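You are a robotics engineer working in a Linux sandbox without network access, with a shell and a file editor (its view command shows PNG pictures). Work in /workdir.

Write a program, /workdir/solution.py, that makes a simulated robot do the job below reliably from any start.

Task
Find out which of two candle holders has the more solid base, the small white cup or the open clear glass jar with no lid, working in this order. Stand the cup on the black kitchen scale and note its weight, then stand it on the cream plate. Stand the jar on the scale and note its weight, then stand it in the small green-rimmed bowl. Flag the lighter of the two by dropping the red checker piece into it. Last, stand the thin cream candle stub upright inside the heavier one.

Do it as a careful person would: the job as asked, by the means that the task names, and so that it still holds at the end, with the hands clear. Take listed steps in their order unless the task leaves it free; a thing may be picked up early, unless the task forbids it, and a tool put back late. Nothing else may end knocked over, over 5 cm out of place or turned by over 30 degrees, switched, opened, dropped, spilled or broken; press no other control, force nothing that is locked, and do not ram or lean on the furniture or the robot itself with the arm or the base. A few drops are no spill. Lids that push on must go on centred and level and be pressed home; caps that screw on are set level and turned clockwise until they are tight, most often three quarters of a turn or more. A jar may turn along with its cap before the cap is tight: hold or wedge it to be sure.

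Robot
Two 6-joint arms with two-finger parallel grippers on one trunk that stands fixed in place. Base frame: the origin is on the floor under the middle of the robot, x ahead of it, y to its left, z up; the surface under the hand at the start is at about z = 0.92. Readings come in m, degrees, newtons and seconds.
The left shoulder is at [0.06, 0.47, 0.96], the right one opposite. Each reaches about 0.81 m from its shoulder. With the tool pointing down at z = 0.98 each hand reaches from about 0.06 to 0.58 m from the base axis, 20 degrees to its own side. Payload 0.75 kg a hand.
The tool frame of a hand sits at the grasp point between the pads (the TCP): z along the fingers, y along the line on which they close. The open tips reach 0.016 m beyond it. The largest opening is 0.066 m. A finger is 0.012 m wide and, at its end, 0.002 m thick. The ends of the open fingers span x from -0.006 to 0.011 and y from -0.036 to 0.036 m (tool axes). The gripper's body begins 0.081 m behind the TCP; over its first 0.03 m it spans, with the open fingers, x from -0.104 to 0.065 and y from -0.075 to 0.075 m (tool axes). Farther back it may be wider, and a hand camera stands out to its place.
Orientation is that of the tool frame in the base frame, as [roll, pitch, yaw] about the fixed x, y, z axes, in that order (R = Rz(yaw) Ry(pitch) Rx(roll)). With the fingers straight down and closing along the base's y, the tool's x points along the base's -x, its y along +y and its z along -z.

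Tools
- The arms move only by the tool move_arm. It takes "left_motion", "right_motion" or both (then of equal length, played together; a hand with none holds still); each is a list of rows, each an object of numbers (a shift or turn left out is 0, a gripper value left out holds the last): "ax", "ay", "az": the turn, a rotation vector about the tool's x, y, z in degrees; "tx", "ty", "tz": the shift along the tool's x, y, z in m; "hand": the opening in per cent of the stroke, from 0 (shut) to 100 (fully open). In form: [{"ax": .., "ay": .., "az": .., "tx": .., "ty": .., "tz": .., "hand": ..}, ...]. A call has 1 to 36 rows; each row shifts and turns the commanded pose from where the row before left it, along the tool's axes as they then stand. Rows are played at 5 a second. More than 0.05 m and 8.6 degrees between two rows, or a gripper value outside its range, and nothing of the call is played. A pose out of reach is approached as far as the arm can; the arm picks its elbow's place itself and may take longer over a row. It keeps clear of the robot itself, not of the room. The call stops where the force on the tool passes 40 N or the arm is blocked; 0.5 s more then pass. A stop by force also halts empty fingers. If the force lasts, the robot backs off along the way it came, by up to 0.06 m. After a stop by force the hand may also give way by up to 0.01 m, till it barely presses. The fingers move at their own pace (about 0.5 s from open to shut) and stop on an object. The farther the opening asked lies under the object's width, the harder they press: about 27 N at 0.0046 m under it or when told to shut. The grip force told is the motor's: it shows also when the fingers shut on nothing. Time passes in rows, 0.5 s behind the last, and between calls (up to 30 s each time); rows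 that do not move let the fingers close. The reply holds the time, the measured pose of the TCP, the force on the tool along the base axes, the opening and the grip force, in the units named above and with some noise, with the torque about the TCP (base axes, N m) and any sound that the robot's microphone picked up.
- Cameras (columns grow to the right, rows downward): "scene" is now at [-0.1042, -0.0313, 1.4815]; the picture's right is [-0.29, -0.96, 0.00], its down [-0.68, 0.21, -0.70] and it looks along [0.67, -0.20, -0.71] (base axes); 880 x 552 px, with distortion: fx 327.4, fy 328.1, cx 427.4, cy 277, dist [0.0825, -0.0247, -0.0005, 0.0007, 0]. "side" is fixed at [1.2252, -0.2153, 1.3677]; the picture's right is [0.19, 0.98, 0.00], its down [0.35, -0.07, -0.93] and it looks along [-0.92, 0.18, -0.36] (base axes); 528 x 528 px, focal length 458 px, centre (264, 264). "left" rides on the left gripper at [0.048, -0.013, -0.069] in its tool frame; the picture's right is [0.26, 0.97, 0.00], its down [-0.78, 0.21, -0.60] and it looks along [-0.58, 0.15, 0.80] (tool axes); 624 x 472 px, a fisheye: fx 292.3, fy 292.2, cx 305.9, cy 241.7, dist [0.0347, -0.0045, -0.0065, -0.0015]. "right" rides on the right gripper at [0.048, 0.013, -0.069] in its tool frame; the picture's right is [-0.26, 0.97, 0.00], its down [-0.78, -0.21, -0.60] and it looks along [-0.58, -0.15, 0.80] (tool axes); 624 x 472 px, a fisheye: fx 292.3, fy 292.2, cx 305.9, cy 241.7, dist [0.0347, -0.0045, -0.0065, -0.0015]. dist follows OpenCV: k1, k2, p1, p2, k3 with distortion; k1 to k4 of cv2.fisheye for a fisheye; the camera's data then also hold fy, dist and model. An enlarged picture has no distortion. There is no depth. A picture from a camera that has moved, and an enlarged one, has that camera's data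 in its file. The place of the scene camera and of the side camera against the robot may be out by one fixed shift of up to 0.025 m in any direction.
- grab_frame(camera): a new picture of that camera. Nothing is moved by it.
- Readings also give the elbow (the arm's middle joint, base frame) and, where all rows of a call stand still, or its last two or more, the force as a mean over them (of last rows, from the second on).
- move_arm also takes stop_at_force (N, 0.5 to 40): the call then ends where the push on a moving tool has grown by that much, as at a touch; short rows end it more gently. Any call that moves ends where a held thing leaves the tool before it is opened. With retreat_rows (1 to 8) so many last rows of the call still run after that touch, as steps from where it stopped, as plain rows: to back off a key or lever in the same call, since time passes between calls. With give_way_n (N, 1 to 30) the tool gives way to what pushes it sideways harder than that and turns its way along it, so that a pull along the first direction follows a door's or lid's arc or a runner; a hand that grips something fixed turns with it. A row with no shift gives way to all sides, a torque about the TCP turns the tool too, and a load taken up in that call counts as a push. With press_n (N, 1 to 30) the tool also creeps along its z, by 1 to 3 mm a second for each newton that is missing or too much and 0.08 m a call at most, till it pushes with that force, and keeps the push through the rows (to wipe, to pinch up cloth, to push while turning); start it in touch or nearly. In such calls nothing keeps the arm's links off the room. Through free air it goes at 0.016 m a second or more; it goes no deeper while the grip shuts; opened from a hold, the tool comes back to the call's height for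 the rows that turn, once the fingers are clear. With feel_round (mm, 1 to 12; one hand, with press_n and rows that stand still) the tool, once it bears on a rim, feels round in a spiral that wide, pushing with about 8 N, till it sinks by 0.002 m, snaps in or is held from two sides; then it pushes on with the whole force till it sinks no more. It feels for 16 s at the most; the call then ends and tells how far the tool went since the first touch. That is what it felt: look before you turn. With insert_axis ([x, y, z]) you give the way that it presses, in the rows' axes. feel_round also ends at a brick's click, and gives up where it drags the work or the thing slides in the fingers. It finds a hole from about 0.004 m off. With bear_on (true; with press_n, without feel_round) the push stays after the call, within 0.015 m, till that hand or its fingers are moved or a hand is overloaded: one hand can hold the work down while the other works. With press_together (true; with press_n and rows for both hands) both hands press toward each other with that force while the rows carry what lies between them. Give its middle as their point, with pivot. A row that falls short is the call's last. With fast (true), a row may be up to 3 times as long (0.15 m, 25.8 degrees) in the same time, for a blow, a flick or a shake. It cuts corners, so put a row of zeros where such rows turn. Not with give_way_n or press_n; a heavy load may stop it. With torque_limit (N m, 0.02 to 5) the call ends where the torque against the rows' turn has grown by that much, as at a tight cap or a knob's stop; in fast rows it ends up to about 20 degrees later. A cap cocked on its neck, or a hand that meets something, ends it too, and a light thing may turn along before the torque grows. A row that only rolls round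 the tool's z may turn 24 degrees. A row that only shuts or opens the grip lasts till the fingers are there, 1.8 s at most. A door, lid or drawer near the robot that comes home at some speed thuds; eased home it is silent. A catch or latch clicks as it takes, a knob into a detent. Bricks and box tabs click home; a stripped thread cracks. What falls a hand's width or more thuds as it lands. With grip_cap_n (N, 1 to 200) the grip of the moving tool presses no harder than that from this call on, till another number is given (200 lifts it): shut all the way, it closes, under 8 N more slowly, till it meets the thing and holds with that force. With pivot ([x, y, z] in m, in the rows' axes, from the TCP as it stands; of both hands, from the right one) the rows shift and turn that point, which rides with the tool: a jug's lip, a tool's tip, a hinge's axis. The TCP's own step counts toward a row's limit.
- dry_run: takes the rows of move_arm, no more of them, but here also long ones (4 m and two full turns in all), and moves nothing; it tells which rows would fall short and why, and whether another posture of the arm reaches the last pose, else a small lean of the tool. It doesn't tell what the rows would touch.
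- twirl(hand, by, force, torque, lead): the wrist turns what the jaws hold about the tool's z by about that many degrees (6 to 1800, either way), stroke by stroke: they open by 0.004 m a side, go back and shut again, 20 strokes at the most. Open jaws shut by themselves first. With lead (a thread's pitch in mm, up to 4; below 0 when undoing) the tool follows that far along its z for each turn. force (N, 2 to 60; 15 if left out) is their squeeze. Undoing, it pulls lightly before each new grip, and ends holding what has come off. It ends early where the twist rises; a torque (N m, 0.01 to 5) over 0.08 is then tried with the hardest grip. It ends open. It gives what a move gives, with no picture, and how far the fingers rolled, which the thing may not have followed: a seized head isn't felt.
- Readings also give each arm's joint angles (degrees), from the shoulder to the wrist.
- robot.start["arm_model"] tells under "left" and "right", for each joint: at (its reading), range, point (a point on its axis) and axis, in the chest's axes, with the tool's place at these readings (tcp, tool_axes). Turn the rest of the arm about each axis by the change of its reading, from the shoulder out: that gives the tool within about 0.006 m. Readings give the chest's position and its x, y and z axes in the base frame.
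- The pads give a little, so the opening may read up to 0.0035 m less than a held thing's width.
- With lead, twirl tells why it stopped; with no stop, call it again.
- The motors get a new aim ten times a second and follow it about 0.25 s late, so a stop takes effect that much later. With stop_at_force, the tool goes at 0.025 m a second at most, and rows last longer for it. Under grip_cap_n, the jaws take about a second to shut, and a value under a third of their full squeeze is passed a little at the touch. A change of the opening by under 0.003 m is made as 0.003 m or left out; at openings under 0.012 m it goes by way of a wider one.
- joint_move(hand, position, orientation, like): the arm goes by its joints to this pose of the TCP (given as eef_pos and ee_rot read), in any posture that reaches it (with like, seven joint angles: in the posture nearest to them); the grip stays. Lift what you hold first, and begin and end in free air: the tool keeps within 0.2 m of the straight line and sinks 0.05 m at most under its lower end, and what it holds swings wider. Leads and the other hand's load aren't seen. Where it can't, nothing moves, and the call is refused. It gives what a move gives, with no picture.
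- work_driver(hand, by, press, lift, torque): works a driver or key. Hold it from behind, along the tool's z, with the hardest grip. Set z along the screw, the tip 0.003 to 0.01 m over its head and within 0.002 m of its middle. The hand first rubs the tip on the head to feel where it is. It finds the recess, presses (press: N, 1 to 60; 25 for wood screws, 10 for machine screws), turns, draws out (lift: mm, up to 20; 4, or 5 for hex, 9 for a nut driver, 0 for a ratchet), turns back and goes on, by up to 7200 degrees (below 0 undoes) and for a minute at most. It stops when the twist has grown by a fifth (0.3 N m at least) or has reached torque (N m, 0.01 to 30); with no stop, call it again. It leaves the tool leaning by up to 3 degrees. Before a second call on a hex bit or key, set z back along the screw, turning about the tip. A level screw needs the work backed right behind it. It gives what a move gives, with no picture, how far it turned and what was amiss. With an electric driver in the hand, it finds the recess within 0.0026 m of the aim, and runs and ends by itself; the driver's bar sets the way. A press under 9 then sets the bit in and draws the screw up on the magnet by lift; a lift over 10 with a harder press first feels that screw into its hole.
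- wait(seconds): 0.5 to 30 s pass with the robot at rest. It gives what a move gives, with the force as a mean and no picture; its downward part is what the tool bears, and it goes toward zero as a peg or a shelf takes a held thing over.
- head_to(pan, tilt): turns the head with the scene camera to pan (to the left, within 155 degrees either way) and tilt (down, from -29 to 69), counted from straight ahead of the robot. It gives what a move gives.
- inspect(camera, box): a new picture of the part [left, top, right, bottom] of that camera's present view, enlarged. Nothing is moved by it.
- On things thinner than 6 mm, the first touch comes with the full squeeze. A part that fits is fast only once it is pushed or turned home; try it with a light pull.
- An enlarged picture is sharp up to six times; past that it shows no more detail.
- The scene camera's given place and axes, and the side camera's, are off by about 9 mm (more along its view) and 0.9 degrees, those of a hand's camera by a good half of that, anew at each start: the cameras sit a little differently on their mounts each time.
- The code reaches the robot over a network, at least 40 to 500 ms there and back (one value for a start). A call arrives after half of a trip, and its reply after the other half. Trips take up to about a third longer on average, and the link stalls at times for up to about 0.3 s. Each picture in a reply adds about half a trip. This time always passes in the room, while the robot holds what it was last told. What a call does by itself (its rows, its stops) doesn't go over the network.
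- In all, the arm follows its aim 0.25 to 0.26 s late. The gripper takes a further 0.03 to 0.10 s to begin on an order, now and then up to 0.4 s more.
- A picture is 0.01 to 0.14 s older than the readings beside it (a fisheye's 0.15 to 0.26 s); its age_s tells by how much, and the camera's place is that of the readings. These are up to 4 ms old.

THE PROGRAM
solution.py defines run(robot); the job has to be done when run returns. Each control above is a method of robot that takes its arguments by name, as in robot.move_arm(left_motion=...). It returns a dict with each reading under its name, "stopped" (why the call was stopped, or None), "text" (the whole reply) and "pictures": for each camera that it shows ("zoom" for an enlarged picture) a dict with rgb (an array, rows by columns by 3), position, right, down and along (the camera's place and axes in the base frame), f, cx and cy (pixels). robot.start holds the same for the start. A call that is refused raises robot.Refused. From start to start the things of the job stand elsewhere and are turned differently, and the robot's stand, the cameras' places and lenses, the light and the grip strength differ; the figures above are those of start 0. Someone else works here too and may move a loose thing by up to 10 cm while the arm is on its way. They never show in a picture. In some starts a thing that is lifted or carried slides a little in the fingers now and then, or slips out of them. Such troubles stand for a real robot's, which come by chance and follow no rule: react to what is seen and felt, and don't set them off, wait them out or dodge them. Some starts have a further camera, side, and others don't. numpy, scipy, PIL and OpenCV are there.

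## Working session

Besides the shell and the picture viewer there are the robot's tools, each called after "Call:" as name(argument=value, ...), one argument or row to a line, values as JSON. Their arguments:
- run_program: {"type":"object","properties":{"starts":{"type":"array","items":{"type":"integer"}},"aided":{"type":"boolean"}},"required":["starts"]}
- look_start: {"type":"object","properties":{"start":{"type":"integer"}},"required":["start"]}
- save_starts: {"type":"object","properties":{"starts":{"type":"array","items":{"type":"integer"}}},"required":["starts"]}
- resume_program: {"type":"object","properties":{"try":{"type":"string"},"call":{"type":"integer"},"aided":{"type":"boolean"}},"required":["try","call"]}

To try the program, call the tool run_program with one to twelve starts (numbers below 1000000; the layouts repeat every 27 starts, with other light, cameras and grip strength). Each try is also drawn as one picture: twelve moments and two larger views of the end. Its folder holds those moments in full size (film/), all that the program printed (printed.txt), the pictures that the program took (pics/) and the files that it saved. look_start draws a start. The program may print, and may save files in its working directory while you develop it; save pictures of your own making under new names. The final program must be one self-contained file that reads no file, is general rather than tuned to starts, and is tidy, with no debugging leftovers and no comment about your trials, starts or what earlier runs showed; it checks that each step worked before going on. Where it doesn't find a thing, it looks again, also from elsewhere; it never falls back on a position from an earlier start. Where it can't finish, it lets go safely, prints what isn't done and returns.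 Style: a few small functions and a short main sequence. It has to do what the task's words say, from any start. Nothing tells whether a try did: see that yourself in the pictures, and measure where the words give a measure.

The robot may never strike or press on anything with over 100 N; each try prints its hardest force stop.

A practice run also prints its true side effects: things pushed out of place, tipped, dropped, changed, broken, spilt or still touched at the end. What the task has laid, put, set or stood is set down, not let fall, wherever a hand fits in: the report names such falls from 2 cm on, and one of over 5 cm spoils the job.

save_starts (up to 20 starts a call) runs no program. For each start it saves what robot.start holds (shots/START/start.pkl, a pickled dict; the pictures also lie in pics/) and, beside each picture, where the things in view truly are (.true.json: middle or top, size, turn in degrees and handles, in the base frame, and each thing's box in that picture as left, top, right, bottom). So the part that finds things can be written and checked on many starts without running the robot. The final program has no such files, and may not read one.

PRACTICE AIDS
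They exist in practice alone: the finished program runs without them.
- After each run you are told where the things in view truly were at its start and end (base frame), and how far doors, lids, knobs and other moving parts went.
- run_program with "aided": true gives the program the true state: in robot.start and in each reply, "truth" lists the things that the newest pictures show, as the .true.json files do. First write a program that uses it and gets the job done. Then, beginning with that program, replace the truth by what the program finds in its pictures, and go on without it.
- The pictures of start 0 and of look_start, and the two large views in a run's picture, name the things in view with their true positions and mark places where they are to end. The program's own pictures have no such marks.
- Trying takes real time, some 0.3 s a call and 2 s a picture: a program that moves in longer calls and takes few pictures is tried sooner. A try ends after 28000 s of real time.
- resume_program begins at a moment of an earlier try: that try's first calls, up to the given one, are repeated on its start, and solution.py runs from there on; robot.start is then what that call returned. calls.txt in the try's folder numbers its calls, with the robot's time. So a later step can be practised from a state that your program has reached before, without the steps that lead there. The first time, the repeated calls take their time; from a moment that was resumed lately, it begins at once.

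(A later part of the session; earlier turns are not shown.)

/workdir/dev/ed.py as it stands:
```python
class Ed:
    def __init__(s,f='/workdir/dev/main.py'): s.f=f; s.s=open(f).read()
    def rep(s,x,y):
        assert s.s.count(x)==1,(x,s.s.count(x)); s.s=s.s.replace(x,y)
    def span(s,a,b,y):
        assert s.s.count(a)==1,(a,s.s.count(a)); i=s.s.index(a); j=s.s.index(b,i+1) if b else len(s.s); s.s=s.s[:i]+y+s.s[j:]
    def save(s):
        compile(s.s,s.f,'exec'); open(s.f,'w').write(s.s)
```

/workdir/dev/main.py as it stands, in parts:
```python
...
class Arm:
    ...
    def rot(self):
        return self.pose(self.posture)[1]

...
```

Call:
run_program(
  starts=[38,104],
  aided=true,
)

```text
start 38: the program ran to its end; ended at 392 s after 245 calls; force stops 0; side effects: none; picture: runs/032_start38/film.png
truly, at the start (base frame, m): espresso cup middle [0.599, -0.13, 0.949], turned 0.0 degrees; kitchen scale pan top [0.438, -0.17, 0.938], turned -90.0 degrees; side plate middle [0.49, 0.05, 0.932], turned -92.0 degrees; mason jar middle [0.593, -0.226, 0.964], turned -55.0 degrees; pudding basin middle [0.504, -0.474, 0.943], turned 92.0 degrees; checker middle [0.321, -0.293, 0.924], turned 38.0 degrees; candle stub middle [0.358, 0.103, 0.952], turned -129.0 degrees; kitchen scale tare button middle [0.334, -0.225, 0.939], slid to -0.0 (shut 0.0, open 0.002); kitchen scale middle [0.42, -0.17, 0.929], turned -90.0 degrees; egg scale middle [0.47, 0.25, 0.962], turned 0.0 degrees; egg scale pan middle [0.518, 0.25, 0.967], slid to 0.0001 (shut 0.0, open 0.006)
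truly, at the end (base frame, m): espresso cup middle [0.497, 0.071, 0.954], turned 35.0 degrees; kitchen scale pan top [0.438, -0.17, 0.938], turned -90.0 degrees; side plate middle [0.49, 0.05, 0.932], turned -92.0 degrees; mason jar middle [0.505, -0.472, 0.971], turned -79.0 degrees; pudding basin middle [0.504, -0.474, 0.943], turned 92.0 degrees; checker middle [0.507, -0.473, 0.935], turned -7.0 degrees; candle stub middle [0.48, 0.062, 0.963], turned -119.0 degrees; kitchen scale tare button middle [0.334, -0.225, 0.939], slid to -0.0 (shut 0.0, open 0.002); egg scale middle [0.47, 0.25, 0.962], turned 0.0 degrees; egg scale pan middle [0.518, 0.25, 0.967], slid to 0.0001 (shut 0.0, open 0.006); kitchen scale middle [0.42, -0.17, 0.929], turned -90.0 degrees
truly, parts that move: kitchen scale tare button slides from 0 (shut) to 2 (open) mm: -0 at the start, -0 to -0 on the way, -0 at the end; egg scale pan slides from 0 (shut) to 6 (open) mm: 0.1 at the start, 0.1 to 0.1 on the way, 0.1 at the end; island drawer slides from 0 (shut) to 410 (open) mm: 0 at the start, 0 to 0 on the way, 0 at the end
The cup weighs 149 g.
The jar weighs 132 g.
The cup has the more solid base.

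start 104: the program ran to its end; ended at 457 s after 263 calls; force stops 0; side effects: none; picture: runs/032_start104/film.png
truly, at the start (base frame, m): espresso cup middle [0.599, -0.03, 0.949], turned 0.0 degrees; kitchen scale pan top [0.438, -0.07, 0.938], turned -90.0 degrees; side plate middle [0.471, 0.186, 0.932], turned 100.0 degrees; mason jar middle [0.611, -0.145, 0.964], turned -13.0 degrees; pudding basin middle [0.603, -0.297, 0.943], turned -106.0 degrees; checker middle [0.311, -0.305, 0.924], turned 50.0 degrees; candle stub middle [0.32, 0.124, 0.952], turned -27.0 degrees; kitchen scale tare button middle [0.334, -0.125, 0.939], slid to -0.0 (shut 0.0, open 0.002); egg scale middle [0.47, 0.35, 0.962], turned 0.0 degrees; kitchen scale middle [0.42, -0.07, 0.929], turned -90.0 degrees; egg scale pan middle [0.518, 0.35, 0.967], slid to 0.0001 (shut 0.0, open 0.006)
truly, at the end (base frame, m): espresso cup middle [0.483, 0.197, 0.954], turned 46.0 degrees; kitchen scale pan top [0.438, -0.07, 0.938], turned -90.0 degrees; side plate middle [0.471, 0.186, 0.932], turned 100.0 degrees; mason jar middle [0.604, -0.296, 0.971], turned -21.0 degrees; pudding basin middle [0.603, -0.297, 0.943], turned -106.0 degrees; checker middle [0.604, -0.296, 0.935], turned 68.0 degrees; candle stub middle [0.465, 0.185, 0.963], turned -7.0 degrees; egg scale middle [0.47, 0.35, 0.962], turned 0.0 degrees; egg scale pan middle [0.518, 0.35, 0.967], slid to 0.0001 (shut 0.0, open 0.006); kitchen scale tare button middle [0.334, -0.125, 0.939], slid to -0.0 (shut 0.0, open 0.002)
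truly, parts that move: kitchen scale tare button slides from 0 (shut) to 2 (open) mm: -0 at the start, -0 to -0 on the way, -0 at the end; egg scale pan slides from 0 (shut) to 6 (open) mm: 0.1 at the start, 0.1 to 0.1 on the way, 0.1 at the end; island drawer slides from 0 (shut) to 410 (open) mm: 0 at the start, 0 to 0 on the way, 0 at the end
Looking again: the right hand has lost its hold.
The cup weighs 149 g.
The jar weighs 132 g.
The cup has the more solid base.
```

Call:
resume_program(
  try="031_start38",
  call=48,
  aided=true,
)

```text
start 38: the program ran to its end; ended at 551 s after 284 calls; force stops 0; side effects: none; picture: runs/033_start38/film.png
truly, at the start (base frame, m): espresso cup middle [0.599, -0.13, 0.949], turned 0.0 degrees; kitchen scale pan top [0.438, -0.17, 0.938], turned -90.0 degrees; side plate middle [0.49, 0.05, 0.932], turned -92.0 degrees; mason jar middle [0.593, -0.226, 0.964], turned -55.0 degrees; pudding basin middle [0.504, -0.474, 0.943], turned 92.0 degrees; checker middle [0.321, -0.293, 0.924], turned 38.0 degrees; candle stub middle [0.358, 0.103, 0.952], turned -129.0 degrees; kitchen scale tare button middle [0.334, -0.225, 0.939], slid to -0.0 (shut 0.0, open 0.002); kitchen scale middle [0.42, -0.17, 0.929], turned -90.0 degrees; egg scale middle [0.47, 0.25, 0.962], turned 0.0 degrees; egg scale pan middle [0.518, 0.25, 0.967], slid to 0.0001 (shut 0.0, open 0.006)
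truly, at the end (base frame, m): espresso cup middle [0.504, 0.064, 0.954], turned 21.0 degrees; kitchen scale pan top [0.438, -0.17, 0.938], turned -90.0 degrees; side plate middle [0.49, 0.05, 0.932], turned -92.0 degrees; mason jar middle [0.504, -0.475, 0.971], turned -75.0 degrees; pudding basin middle [0.504, -0.474, 0.943], turned 92.0 degrees; checker middle [0.504, -0.476, 0.935], turned -8.0 degrees; candle stub middle [0.487, 0.058, 0.963], turned -121.0 degrees; egg scale middle [0.47, 0.25, 0.962], turned 0.0 degrees; kitchen scale tare button middle [0.334, -0.225, 0.939], slid to -0.0 (shut 0.0, open 0.002); egg scale pan middle [0.518, 0.25, 0.967], slid to 0.0001 (shut 0.0, open 0.006); kitchen scale middle [0.42, -0.17, 0.929], turned -90.0 degrees
truly, parts that move: kitchen scale tare button slides from 0 (shut) to 2 (open) mm: -0 at the start, -0 to -0 on the way, -0 at the end; egg scale pan slides from 0 (shut) to 6 (open) mm: 0.1 at the start, 0.1 to 0.1 on the way, 0.1 at the end; island drawer slides from 0 (shut) to 410 (open) mm: 0 at the start, 0 to 0 on the way, 0 at the end
The cup weighs 149 g.
The jar weighs 132 g.
The cup has the more solid base.
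```

```bash
cd /workdir; cp dev/main.py dev/main_v8.py; cp dev/main.py solution.py; grep CARRY runs/033_start38/debug.txt | cut -c1-90; awk 'length>120{print FILENAME": "FNR": "length}' dev/main.py; grep -n -E "  # |^# " dev/main.py | cut -c1-140
```

```text
CARRY 36 jar bowl Carry right (0, 0, -0.012) tilt 34 swing -0 handle -25 cost 0.56 rot [0.
CARRY 79 cup scale Carry right (0, 0, -0.022) tilt 50 swing 0 handle -30 cost 0.89 rot [-0
CARRY 110 cup plate Carry right (0, 0, -0.022) tilt 50 swing 10 handle -33 cost 0.99 rot [
CARRY 142 jar scale Carry right (0, 0, -0.012) tilt 14 swing -0 handle 0 cost 0.27 rot [0.
CARRY 180 jar bowl Carry right (0, 0, -0.012) tilt 14 swing 0 handle -39 cost 0.27 rot [0.
CARRY 222 checker jar Carry right (0, 0, -0.0035) tilt 6 swing 10 handle -46 cost 0.44 rot
CARRY 245 candle cup Carry left (0, 0, -0.019) tilt 38 swing 0 handle 49 cost 1.68 rot [0.
dev/main.py: 610: 121
25:AWKWARD, HOPELESS = 5, 9  # costs of a carry
32:# For each joint: how far it sags, its play from friction, how far its reading may be off, and how
33:# far it is kept from the ends of its range.
39:# The swings and tilts of the hand from which it looks at the scale to calibrate its arm.
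42:# In the tool frame: where the fingers nip, the camera, a finger's outline and corners, the hand.
65:# Mixes of red, green and blue in which a thing stands out from what is around it.
68:# A curve on a round thing, each value given for both ends. Its angle from the side that faces the
69:# camera is `graze` times the angle of the silhouette, plus `turn` if that end of the thing shows.
70:# It is shifted outward in the picture by `swell`; `sign` tells whether the tint rises (1) or falls
71:# (-1) inward, or either (0).
73:# Where the fingers nip (ahead, aside, up from the top), their opening before and after in per
74:# cent, the least width that they read when they hold, and how much the grip is disliked.
95:    least_by_head: float = 0.3  # the match from which on it counts as seen
98:    core: tuple = (0, 0)  # half the length and width of a box
99:    floor: float = 0  # height of the surface on which it takes other things
100:    mouth: float = 0  # radius within which it takes them
102:    handle: list = ()  # points along it, from the top
105:    home: "Thing" = None  # where a holder is to end
```

```bash
cd /workdir; cat > /tmp/e.py <<'EOF'
import sys; sys.path.insert(0,'/workdir/dev')
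from ed import Ed
e=Ed()
e.rep('''                gaps += [(pos + hand.apply(top) - scale.top) / 0.003, (hand * rot * scale.rot.inv()).as_rotvec() / 0.015]''','''                gaps.append((pos + hand.apply(top) - scale.top) / 0.003)
                gaps.append((hand * rot * scale.rot.inv()).as_rotvec() / 0.015)''')
e.save()
EOF
python3 /tmp/e.py; cp dev/main.py dev/main_v8.py; cp dev/main.py solution.py; wc -l solution.py
```

```text
1025 solution.py
```

Call:
run_program(
  starts=[113,114,115,116,117,118,119,120,121,122,123,124],
)

```text
start 113: the program ran to its end; ended at 470 s after 234 calls; force stops 0; side effects: none; picture: runs/034_start113/film.png
truly, at the start (base frame, m): espresso cup middle [0.599, -0.03, 0.949], turned 0.0 degrees; kitchen scale pan top [0.438, -0.07, 0.938], turned -90.0 degrees; side plate middle [0.49, 0.15, 0.932], turned -92.0 degrees; mason jar middle [0.669, -0.162, 0.964], turned -158.0 degrees; pudding basin middle [0.495, -0.343, 0.943], turned 60.0 degrees; checker middle [0.359, -0.249, 0.924], turned 134.0 degrees; candle stub middle [0.3, 0.125, 0.952], turned 149.0 degrees; kitchen scale tare button middle [0.334, -0.125, 0.939], slid to -0.0 (shut 0.0, open 0.002); egg scale middle [0.47, 0.35, 0.962], turned 0.0 degrees; kitchen scale middle [0.42, -0.07, 0.929], turned -90.0 degrees; egg scale pan middle [0.518, 0.35, 0.967], slid to 0.0001 (shut 0.0, open 0.006)
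truly, at the end (base frame, m): espresso cup middle [0.503, 0.153, 0.954], turned 13.0 degrees; kitchen scale pan top [0.438, -0.07, 0.938], turned -90.0 degrees; side plate middle [0.49, 0.15, 0.932], turned -92.0 degrees; mason jar middle [0.495, -0.342, 0.971], turned -158.0 degrees; pudding basin middle [0.495, -0.343, 0.943], turned 60.0 degrees; checker middle [0.496, -0.341, 0.935], turned 114.0 degrees; candle stub middle [0.48, 0.149, 0.963], turned 169.0 degrees; egg scale middle [0.47, 0.35, 0.962], turned 0.0 degrees; egg scale pan middle [0.518, 0.35, 0.967], slid to 0.0001 (shut 0.0, open 0.006); kitchen scale tare button middle [0.334, -0.125, 0.939], slid to -0.0 (shut 0.0, open 0.002)
truly, parts that move: kitchen scale tare button slides from 0 (shut) to 2 (open) mm: -0 at the start, -0 to -0 on the way, -0 at the end; egg scale pan slides from 0 (shut) to 6 (open) mm: 0.1 at the start, 0.1 to 0.1 on the way, 0.1 at the end
The cup weighs 149 g.
The jar weighs 132 g.
The cup has the more solid base.

start 114: the program ran to its end; ended at 411 s after 242 calls; force stops 0; side effects: none; picture: runs/034_start114/film.png
truly, at the start (base frame, m): espresso cup middle [0.549, 0.07, 0.949], turned 0.0 degrees; kitchen scale pan top [0.388, 0.03, 0.938], turned -90.0 degrees; side plate middle [0.431, 0.264, 0.932], turned 2.0 degrees; mason jar middle [0.623, -0.146, 0.964], turned -11.0 degrees; pudding basin middle [0.405, -0.261, 0.943], turned -135.0 degrees; checker middle [0.291, -0.103, 0.924], turned 125.0 degrees; candle stub middle [0.256, 0.253, 0.952], turned -168.0 degrees; kitchen scale tare button middle [0.284, -0.025, 0.939], slid to -0.0 (shut 0.0, open 0.002); kitchen scale middle [0.37, 0.03, 0.929], turned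 -90.0 degrees; egg scale middle [0.42, 0.45, 0.962], turned 0.0 degrees
truly, at the end (base frame, m): espresso cup middle [0.451, 0.263, 0.954], turned 13.0 degrees; kitchen scale pan top [0.388, 0.03, 0.938], turned -90.0 degrees; side plate middle [0.431, 0.264, 0.932], turned 2.0 degrees; mason jar middle [0.406, -0.261, 0.971], turned -8.0 degrees; pudding basin middle [0.405, -0.261, 0.943], turned -135.0 degrees; checker middle [0.406, -0.261, 0.935], turned 98.0 degrees; candle stub middle [0.431, 0.259, 0.963], turned -151.0 degrees; egg scale middle [0.42, 0.45, 0.962], turned 0.0 degrees; egg scale pan middle [0.468, 0.45, 0.967], slid to 0.0001 (shut 0.0, open 0.006)
truly, parts that move: kitchen scale tare button slides from 0 (shut) to 2 (open) mm: -0 at the start, -0 to -0 on the way, -0 at the end; egg scale pan slides from 0 (shut) to 6 (open) mm: 0.1 at the start, 0.1 to 0.1 on the way, 0.1 at the end
The cup weighs 149 g.
The jar weighs 132 g.
The cup has the more solid base.

start 115: the program ran to its end; ended at 471 s after 286 calls; force stops 0; side effects: none; picture: runs/034_start115/film.png
truly, at the start (base frame, m): espresso cup middle [0.655, -0.073, 0.949], turned -32.0 degrees; kitchen scale pan top [0.388, -0.02, 0.938], turned -90.0 degrees; side plate middle [0.43, 0.242, 0.932], turned -2.0 degrees; mason jar middle [0.564, -0.229, 0.964], turned 177.0 degrees; pudding basin middle [0.42, -0.241, 0.943], turned 68.0 degrees; checker middle [0.271, -0.292, 0.924], turned -28.0 degrees; candle stub middle [0.248, 0.175, 0.952], turned 45.0 degrees; egg scale middle [0.42, 0.4, 0.962], turned 0.0 degrees; egg scale pan middle [0.468, 0.4, 0.967], slid to 0.0001 (shut 0.0, open 0.006); kitchen scale tare button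 middle [0.284, -0.075, 0.939], slid to -0.0 (shut 0.0, open 0.002); kitchen scale middle [0.37, -0.02, 0.929], turned -90.0 degrees
truly, at the end (base frame, m): espresso cup middle [0.446, 0.245, 0.954], turned 13.0 degrees; kitchen scale pan top [0.388, -0.02, 0.938], turned -90.0 degrees; side plate middle [0.43, 0.242, 0.932], turned -2.0 degrees; mason jar middle [0.419, -0.24, 0.971], turned -175.0 degrees; pudding basin middle [0.42, -0.241, 0.943], turned 68.0 degrees; checker middle [0.423, -0.237, 0.935], turned -38.0 degrees; candle stub middle [0.425, 0.243, 0.963], turned 75.0 degrees; egg scale middle [0.42, 0.4, 0.962], turned 0.0 degrees; egg scale pan middle [0.468, 0.4, 0.967], slid to 0.0001 (shut 0.0, open 0.006)
truly, parts that move: egg scale pan slides from 0 (shut) to 6 (open) mm: 0.1 at the start, 0.1 to 0.1 on the way, 0.1 at the end; kitchen scale tare button slides from 0 (shut) to 2 (open) mm: -0 at the start, -0 to -0 on the way, -0 at the end
Looking again: the right hand has lost its hold.
The cup weighs 149 g.
The jar weighs 132 g.
The cup has the more solid base.

start 116: the program ran to its end; ended at 421 s after 245 calls; force stops 0; side effects: none; picture: runs/034_start116/film.png
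truly, at the start (base frame, m): espresso cup middle [0.549, 0.02, 0.949], turned 0.0 degrees; kitchen scale pan top [0.388, -0.02, 0.938], turned -90.0 degrees; side plate middle [0.461, 0.23, 0.932], turned 176.0 degrees; mason jar middle [0.601, -0.15, 0.964], turned 106.0 degrees; pudding basin middle [0.423, -0.309, 0.943], turned 119.0 degrees; checker middle [0.287, -0.192, 0.924], turned 140.0 degrees; candle stub middle [0.254, 0.288, 0.952], turned -2.0 degrees; egg scale middle [0.42, 0.4, 0.962], turned 0.0 degrees; egg scale pan middle [0.468, 0.4, 0.967], slid to 0.0001 (shut 0.0, open 0.006)
truly, at the end (base frame, m): espresso cup middle [0.477, 0.237, 0.954], turned 14.0 degrees; kitchen scale pan top [0.388, -0.02, 0.938], turned -90.0 degrees; side plate middle [0.461, 0.23, 0.932], turned 176.0 degrees; mason jar middle [0.422, -0.308, 0.971], turned 99.0 degrees; pudding basin middle [0.423, -0.309, 0.943], turned 119.0 degrees; checker middle [0.424, -0.307, 0.935], turned 113.0 degrees; candle stub middle [0.453, 0.235, 0.963], turned 9.0 degrees; egg scale middle [0.42, 0.4, 0.962], turned 0.0 degrees; egg scale pan middle [0.468, 0.4, 0.967], slid to 0.0001 (shut 0.0, open 0.006); kitchen scale tare button middle [0.284, -0.075, 0.939], slid to -0.0 (shut 0.0, open 0.002)
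truly, parts that move: egg scale pan slides from 0 (shut) to 6 (open) mm: 0.1 at the start, 0.1 to 0.1 on the way, 0.1 at the end; kitchen scale tare button slides from 0 (shut) to 2 (open) mm: -0 at the start, -0 to -0 on the way, -0 at the end
The cup weighs 149 g.
The jar weighs 132 g.
The cup has the more solid base.

start 117: the program ran to its end; ended at 549 s after 297 calls; force stops 0; side effects: none; picture: runs/034_start117/film.png
truly, at the start (base frame, m): espresso cup middle [0.549, -0.08, 0.949], turned 0.0 degrees; kitchen scale pan top [0.388, -0.12, 0.938], turned -90.0 degrees; side plate middle [0.44, 0.1, 0.932], turned -92.0 degrees; mason jar middle [0.645, -0.245, 0.964], turned -165.0 degrees; pudding basin middle [0.447, -0.347, 0.943], turned 55.0 degrees; checker middle [0.267, -0.291, 0.924], turned -37.0 degrees; candle stub middle [0.304, 0.056, 0.952], turned 127.0 degrees; kitchen scale tare button middle [0.284, -0.175, 0.939], slid to -0.0 (shut 0.0, open 0.002); egg scale middle [0.42, 0.3, 0.962], turned 0.0 degrees; kitchen scale middle [0.37, -0.12, 0.929], turned -90.0 degrees; egg scale pan middle [0.468, 0.3, 0.967], slid to 0.0001 (shut 0.0, open 0.006)
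truly, at the end (base frame, m): espresso cup middle [0.457, 0.107, 0.954], turned 37.0 degrees; kitchen scale pan top [0.388, -0.12, 0.938], turned -90.0 degrees; side plate middle [0.44, 0.1, 0.932], turned -92.0 degrees; mason jar middle [0.445, -0.347, 0.971], turned -129.0 degrees; pudding basin middle [0.447, -0.347, 0.943], turned 55.0 degrees; checker middle [0.446, -0.348, 0.935], turned -60.0 degrees; candle stub middle [0.436, 0.099, 0.963], turned 140.0 degrees; egg scale middle [0.42, 0.3, 0.962], turned 0.0 degrees; egg scale pan middle [0.468, 0.3, 0.967], slid to 0.0001 (shut 0.0, open 0.006); kitchen scale tare button middle [0.284, -0.175, 0.939], slid to -0.0 (shut 0.0, open 0.002); kitchen scale middle [0.37, -0.12, 0.929], turned -90.0 degrees
truly, parts that move: kitchen scale tare button slides from 0 (shut) to 2 (open) mm: -0 at the start, -0 to -0 on the way, -0 at the end; egg scale pan slides from 0 (shut) to 6 (open) mm: 0.1 at the start, 0.1 to 0.1 on the way, 0.1 at the end
The cup weighs 149 g.
Looking again: the right hand has lost its hold.
The jar weighs 132 g.
The cup has the more solid base.

start 118: the program ran to its end; ended at 356 s after 231 calls; force stops 0; side effects: none; picture: runs/034_start118/film.png
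truly, at the start (base frame, m): espresso cup middle [0.549, 0.02, 0.949], turned 0.0 degrees; kitchen scale pan top [0.388, -0.02, 0.938], turned -90.0 degrees; side plate middle [0.434, 0.221, 0.932], turned 95.0 degrees; mason jar middle [0.554, -0.096, 0.964], turned 33.0 degrees; pudding basin middle [0.501, -0.314, 0.943], turned 9.0 degrees; checker middle [0.262, -0.236, 0.924], turned 49.0 degrees; candle stub middle [0.289, 0.237, 0.952], turned 145.0 degrees; kitchen scale tare button middle [0.284, -0.075, 0.939], slid to -0.0 (shut 0.0, open 0.002); egg scale middle [0.42, 0.4, 0.962], turned 0.0 degrees; egg scale pan middle [0.468, 0.4, 0.967], slid to 0.0001 (shut 0.0, open 0.006); kitchen scale middle [0.37, -0.02, 0.929], turned -90.0 degrees
truly, at the end (base frame, m): espresso cup middle [0.45, 0.219, 0.954], turned 9.0 degrees; kitchen scale pan top [0.388, -0.02, 0.938], turned -90.0 degrees; side plate middle [0.434, 0.221, 0.932], turned 95.0 degrees; mason jar middle [0.503, -0.314, 0.971], turned 16.0 degrees; pudding basin middle [0.501, -0.314, 0.943], turned 9.0 degrees; checker middle [0.503, -0.314, 0.935], turned 20.0 degrees; candle stub middle [0.427, 0.215, 0.963], turned 154.0 degrees; egg scale middle [0.42, 0.4, 0.962], turned 0.0 degrees; egg scale pan middle [0.468, 0.4, 0.967], slid to 0.0001 (shut 0.0, open 0.006); kitchen scale tare button middle [0.284, -0.075, 0.939], slid to -0.0 (shut 0.0, open 0.002)
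truly, parts that move: kitchen scale tare button slides from 0 (shut) to 2 (open) mm: -0 at the start, -0 to -0 on the way, -0 at the end; egg scale pan slides from 0 (shut) to 6 (open) mm: 0.1 at the start, 0.1 to 0.1 on the way, 0.1 at the end; island drawer slides from 0 (shut) to 410 (open) mm: 0 at the start, 0 to 0 on the way, 0 at the end
The cup weighs 148 g.
The jar weighs 132 g.
The cup has the more solid base.

start 119: the program ran to its end; ended at 514 s after 287 calls; force stops 0; side effects: none; picture: runs/034_start119/film.png
truly, at the start (base frame, m): espresso cup middle [0.599, -0.13, 0.949], turned 0.0 degrees; kitchen scale pan top [0.438, -0.17, 0.938], turned -90.0 degrees; side plate middle [0.49, 0.05, 0.932], turned -92.0 degrees; mason jar middle [0.593, -0.226, 0.964], turned -55.0 degrees; pudding basin middle [0.504, -0.474, 0.943], turned 92.0 degrees; checker middle [0.321, -0.293, 0.924], turned 38.0 degrees; candle stub middle [0.358, 0.103, 0.952], turned -129.0 degrees; kitchen scale tare button middle [0.334, -0.225, 0.939], slid to -0.0 (shut 0.0, open 0.002); kitchen scale middle [0.42, -0.17, 0.929], turned -90.0 degrees; egg scale middle [0.47, 0.25, 0.962], turned 0.0 degrees; egg scale pan middle [0.518, 0.25, 0.967], slid to 0.0001 (shut 0.0, open 0.006)
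truly, at the end (base frame, m): espresso cup middle [0.5, 0.069, 0.954], turned 37.0 degrees; kitchen scale pan top [0.438, -0.17, 0.938], turned -90.0 degrees; side plate middle [0.49, 0.05, 0.932], turned -92.0 degrees; mason jar middle [0.505, -0.473, 0.971], turned -52.0 degrees; pudding basin middle [0.504, -0.474, 0.943], turned 92.0 degrees; checker middle [0.506, -0.473, 0.935], turned -30.0 degrees; candle stub middle [0.484, 0.056, 0.963], turned -122.0 degrees; kitchen scale tare button middle [0.334, -0.225, 0.939], slid to -0.0 (shut 0.0, open 0.002); egg scale middle [0.47, 0.25, 0.962], turned 0.0 degrees; egg scale pan middle [0.518, 0.25, 0.967], slid to 0.0001 (shut 0.0, open 0.006); kitchen scale middle [0.42, -0.17, 0.929], turned -90.0 degrees
truly, parts that move: kitchen scale tare button slides from 0 (shut) to 2 (open) mm: -0 at the start, -0 to -0 on the way, -0 at the end; egg scale pan slides from 0 (shut) to 6 (open) mm: 0.1 at the start, 0.1 to 0.1 on the way, 0.1 at the end
The cup weighs 149 g.
Looking again: the right hand has lost its hold.
The jar weighs 132 g.
The cup has the more solid base.

start 120: the program ran to its end; ended at 372 s after 244 calls; force stops 0; side effects: none; picture: runs/034_start120/film.png
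truly, at the start (base frame, m): espresso cup middle [0.599, -0.03, 0.949], turned 0.0 degrees; kitchen scale pan top [0.438, -0.07, 0.938], turned -90.0 degrees; side plate middle [0.494, 0.18, 0.932], turned -81.0 degrees; mason jar middle [0.679, -0.254, 0.964], turned -49.0 degrees; pudding basin middle [0.526, -0.34, 0.943], turned -115.0 degrees; checker middle [0.486, -0.204, 0.924], turned 90.0 degrees; candle stub middle [0.313, 0.052, 0.952], turned 7.0 degrees; kitchen scale tare button middle [0.334, -0.125, 0.939], slid to -0.0 (shut 0.0, open 0.002); egg scale middle [0.47, 0.35, 0.962], turned 0.0 degrees; kitchen scale middle [0.42, -0.07, 0.929], turned -90.0 degrees; egg scale pan middle [0.518, 0.35, 0.967], slid to 0.0001 (shut 0.0, open 0.006)
truly, at the end (base frame, m): espresso cup middle [0.509, 0.188, 0.954], turned 27.0 degrees; kitchen scale pan top [0.438, -0.07, 0.938], turned -90.0 degrees; side plate middle [0.494, 0.18, 0.932], turned -81.0 degrees; mason jar middle [0.523, -0.339, 0.971], turned -53.0 degrees; pudding basin middle [0.526, -0.34, 0.943], turned -115.0 degrees; checker middle [0.523, -0.338, 0.935], turned 73.0 degrees; candle stub middle [0.485, 0.183, 0.963], turned 33.0 degrees; egg scale middle [0.47, 0.35, 0.962], turned 0.0 degrees; egg scale pan middle [0.518, 0.35, 0.967], slid to 0.0001 (shut 0.0, open 0.006); kitchen scale tare button middle [0.334, -0.125, 0.939], slid to -0.0 (shut 0.0, open 0.002)
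truly, parts that move: kitchen scale tare button slides from 0 (shut) to 2 (open) mm: -0 at the start, -0 to -0 on the way, -0 at the end; egg scale pan slides from 0 (shut) to 6 (open) mm: 0.1 at the start, 0.1 to 0.1 on the way, 0.1 at the end
The cup weighs 148 g.
The jar weighs 132 g.
The cup has the more solid base.

start 121: the program ran to its end; ended at 415 s after 250 calls; force stops 0; side effects: none; picture: runs/034_start121/film.png
truly, at the start (base frame, m): espresso cup middle [0.549, 0.07, 0.949], turned 0.0 degrees; kitchen scale pan top [0.388, 0.03, 0.938], turned -90.0 degrees; side plate middle [0.476, 0.27, 0.932], turned -88.0 degrees; mason jar middle [0.54, -0.115, 0.964], turned 150.0 degrees; pudding basin middle [0.455, -0.26, 0.943], turned -166.0 degrees; checker middle [0.308, -0.24, 0.924], turned 163.0 degrees; candle stub middle [0.291, 0.218, 0.952], turned 108.0 degrees; egg scale middle [0.42, 0.45, 0.962], turned 0.0 degrees; kitchen scale tare button middle [0.284, -0.025, 0.939], slid to -0.0 (shut 0.0, open 0.002); egg scale pan middle [0.468, 0.45, 0.967], slid to 0.0001 (shut 0.0, open 0.006); kitchen scale middle [0.37, 0.03, 0.929], turned -90.0 degrees
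truly, at the end (base frame, m): espresso cup middle [0.493, 0.272, 0.954], turned 15.0 degrees; kitchen scale pan top [0.388, 0.03, 0.938], turned -90.0 degrees; side plate middle [0.476, 0.27, 0.932], turned -88.0 degrees; mason jar middle [0.454, -0.259, 0.971], turned 142.0 degrees; pudding basin middle [0.455, -0.26, 0.943], turned -166.0 degrees; checker middle [0.453, -0.258, 0.935], turned 149.0 degrees; candle stub middle [0.47, 0.269, 0.963], turned 129.0 degrees; egg scale middle [0.42, 0.45, 0.962], turned 0.0 degrees; egg scale pan middle [0.468, 0.45, 0.967], slid to 0.0001 (shut 0.0, open 0.006)
truly, parts that move: kitchen scale tare button slides from 0 (shut) to 2 (open) mm: -0 at the start, -0 to -0 on the way, -0 at the end; egg scale pan slides from 0 (shut) to 6 (open) mm: 0.1 at the start, 0.1 to 0.1 on the way, 0.1 at the end; island drawer slides from 0 (shut) to 410 (open) mm: 0 at the start, 0 to 0 on the way, 0 at the end
The cup weighs 149 g.
The jar weighs 132 g.
The cup has the more solid base.

start 122: the program ran to its end; ended at 388 s after 253 calls; force stops 0; side effects: none; picture: runs/034_start122/film.png
truly, at the start (base frame, m): espresso cup middle [0.549, 0.02, 0.949], turned 0.0 degrees; kitchen scale pan top [0.388, -0.02, 0.938], turned -90.0 degrees; side plate middle [0.44, 0.2, 0.932], turned -92.0 degrees; mason jar middle [0.551, -0.25, 0.964], turned -16.0 degrees; pudding basin middle [0.349, -0.316, 0.943], turned -16.0 degrees; checker middle [0.262, -0.197, 0.924], turned 49.0 degrees; candle stub middle [0.246, 0.247, 0.952], turned -163.0 degrees; egg scale middle [0.42, 0.4, 0.962], turned 0.0 degrees; kitchen scale tare button middle [0.284, -0.075, 0.939], slid to -0.0 (shut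 0.0, open 0.002); egg scale pan middle [0.468, 0.4, 0.967], slid to 0.0001 (shut 0.0, open 0.006); kitchen scale middle [0.37, -0.02, 0.929], turned -90.0 degrees
truly, at the end (base frame, m): espresso cup middle [0.457, 0.197, 0.954], turned 8.0 degrees; kitchen scale pan top [0.388, -0.02, 0.938], turned -90.0 degrees; side plate middle [0.44, 0.2, 0.932], turned -92.0 degrees; mason jar middle [0.35, -0.316, 0.971], turned -10.0 degrees; pudding basin middle [0.349, -0.316, 0.943], turned -16.0 degrees; checker middle [0.351, -0.316, 0.935], turned 24.0 degrees; candle stub middle [0.436, 0.198, 0.963], turned -148.0 degrees; egg scale middle [0.42, 0.4, 0.962], turned 0.0 degrees; egg scale pan middle [0.468, 0.4, 0.967], slid to 0.0001 (shut 0.0, open 0.006); kitchen scale tare button middle [0.284, -0.075, 0.939], slid to -0.0 (shut 0.0, open 0.002)
truly, parts that move: kitchen scale tare button slides from 0 (shut) to 2 (open) mm: -0 at the start, -0 to -0 on the way, -0 at the end; egg scale pan slides from 0 (shut) to 6 (open) mm: 0.1 at the start, 0.1 to 0.1 on the way, 0.1 at the end
The cup weighs 148 g.
The jar weighs 132 g.
Looking again: the checker is not seen at the jar.
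The cup has the more solid base.

start 123: the program ran to its end; ended at 377 s after 253 calls; force stops 0; side effects: none; picture: runs/034_start123/film.png
truly, at the start (base frame, m): espresso cup middle [0.625, -0.038, 0.949], turned 180.0 degrees; kitchen scale pan top [0.388, -0.02, 0.938], turned -90.0 degrees; side plate middle [0.44, 0.2, 0.932], turned -92.0 degrees; mason jar middle [0.564, -0.248, 0.964], turned -173.0 degrees; pudding basin middle [0.413, -0.295, 0.943], turned 37.0 degrees; checker middle [0.295, -0.254, 0.924], turned -85.0 degrees; candle stub middle [0.251, 0.104, 0.952], turned 70.0 degrees; egg scale middle [0.42, 0.4, 0.962], turned 0.0 degrees; kitchen scale tare button middle [0.284, -0.075, 0.939], slid to -0.0 (shut 0.0, open 0.002); egg scale pan middle [0.468, 0.4, 0.967], slid to 0.0001 (shut 0.0, open 0.006); kitchen scale middle [0.37, -0.02, 0.929], turned -90.0 degrees
truly, at the end (base frame, m): espresso cup middle [0.435, 0.177, 0.954], turned -92.0 degrees; kitchen scale pan top [0.388, -0.02, 0.938], turned -90.0 degrees; side plate middle [0.44, 0.2, 0.932], turned -92.0 degrees; mason jar middle [0.415, -0.295, 0.971], turned -162.0 degrees; pudding basin middle [0.413, -0.295, 0.943], turned 37.0 degrees; checker middle [0.416, -0.295, 0.935], turned -101.0 degrees; candle stub middle [0.429, 0.197, 0.963], turned 98.0 degrees; egg scale middle [0.42, 0.4, 0.962], turned 0.0 degrees; egg scale pan middle [0.468, 0.4, 0.967], slid to 0.0001 (shut 0.0, open 0.006)
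truly, parts that move: kitchen scale tare button slides from 0 (shut) to 2 (open) mm: -0 at the start, -0 to -0 on the way, -0 at the end; egg scale pan slides from 0 (shut) to 6 (open) mm: 0.1 at the start, 0.1 to 0.1 on the way, 0.1 at the end
The cup weighs 148 g.
The jar weighs 132 g.
The cup has the more solid base.

start 124: the program ran to its end; ended at 446 s after 274 calls; force stops 0; side effects: none; picture: runs/034_start124/film.png
truly, at the start (base frame, m): espresso cup middle [0.582, -0.048, 0.949], turned -62.0 degrees; kitchen scale pan top [0.388, -0.02, 0.938], turned -90.0 degrees; side plate middle [0.44, 0.2, 0.932], turned -92.0 degrees; mason jar middle [0.631, -0.169, 0.964], turned 139.0 degrees; pudding basin middle [0.465, -0.232, 0.943], turned -92.0 degrees; checker middle [0.323, -0.146, 0.924], turned -127.0 degrees; candle stub middle [0.3, 0.203, 0.952], turned -167.0 degrees; egg scale middle [0.42, 0.4, 0.962], turned 0.0 degrees; egg scale pan middle [0.468, 0.4, 0.967], slid to 0.0001 (shut 0.0, open 0.006)
truly, at the end (base frame, m): espresso cup middle [0.449, 0.179, 0.954], turned -63.0 degrees; kitchen scale pan top [0.388, -0.02, 0.938], turned -90.0 degrees; side plate middle [0.44, 0.2, 0.932], turned -92.0 degrees; mason jar middle [0.464, -0.23, 0.971], turned 146.0 degrees; pudding basin middle [0.465, -0.232, 0.943], turned -92.0 degrees; checker middle [0.464, -0.232, 0.935], turned -148.0 degrees; candle stub middle [0.435, 0.197, 0.963], turned -155.0 degrees; egg scale middle [0.42, 0.4, 0.962], turned 0.0 degrees; egg scale pan middle [0.468, 0.4, 0.967], slid to 0.0001 (shut 0.0, open 0.006)
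truly, parts that move: egg scale pan slides from 0 (shut) to 6 (open) mm: 0.1 at the start, 0.1 to 0.1 on the way, 0.1 at the end; kitchen scale tare button slides from 0 (shut) to 2 (open) mm: -0 at the start, -0 to -0 on the way, -0 at the end
The cup weighs 149 g.
Looking again: the jar is not where it was.
The jar weighs 132 g.
The cup has the more solid base.
```

```bash
cd /workdir; for s in 115 117 119; do grep -n -i -E "grip_cap_n.: 5|thud|left the tool" runs/034_start$s/calls.txt | cut -c1-150 | head -3; done; head -3 runs/034_start117/calls.txt | cut -c1-150
```

```text
1 1.0 s move_arm
2 2.3 s move_arm
3 3.4 s move_arm
```

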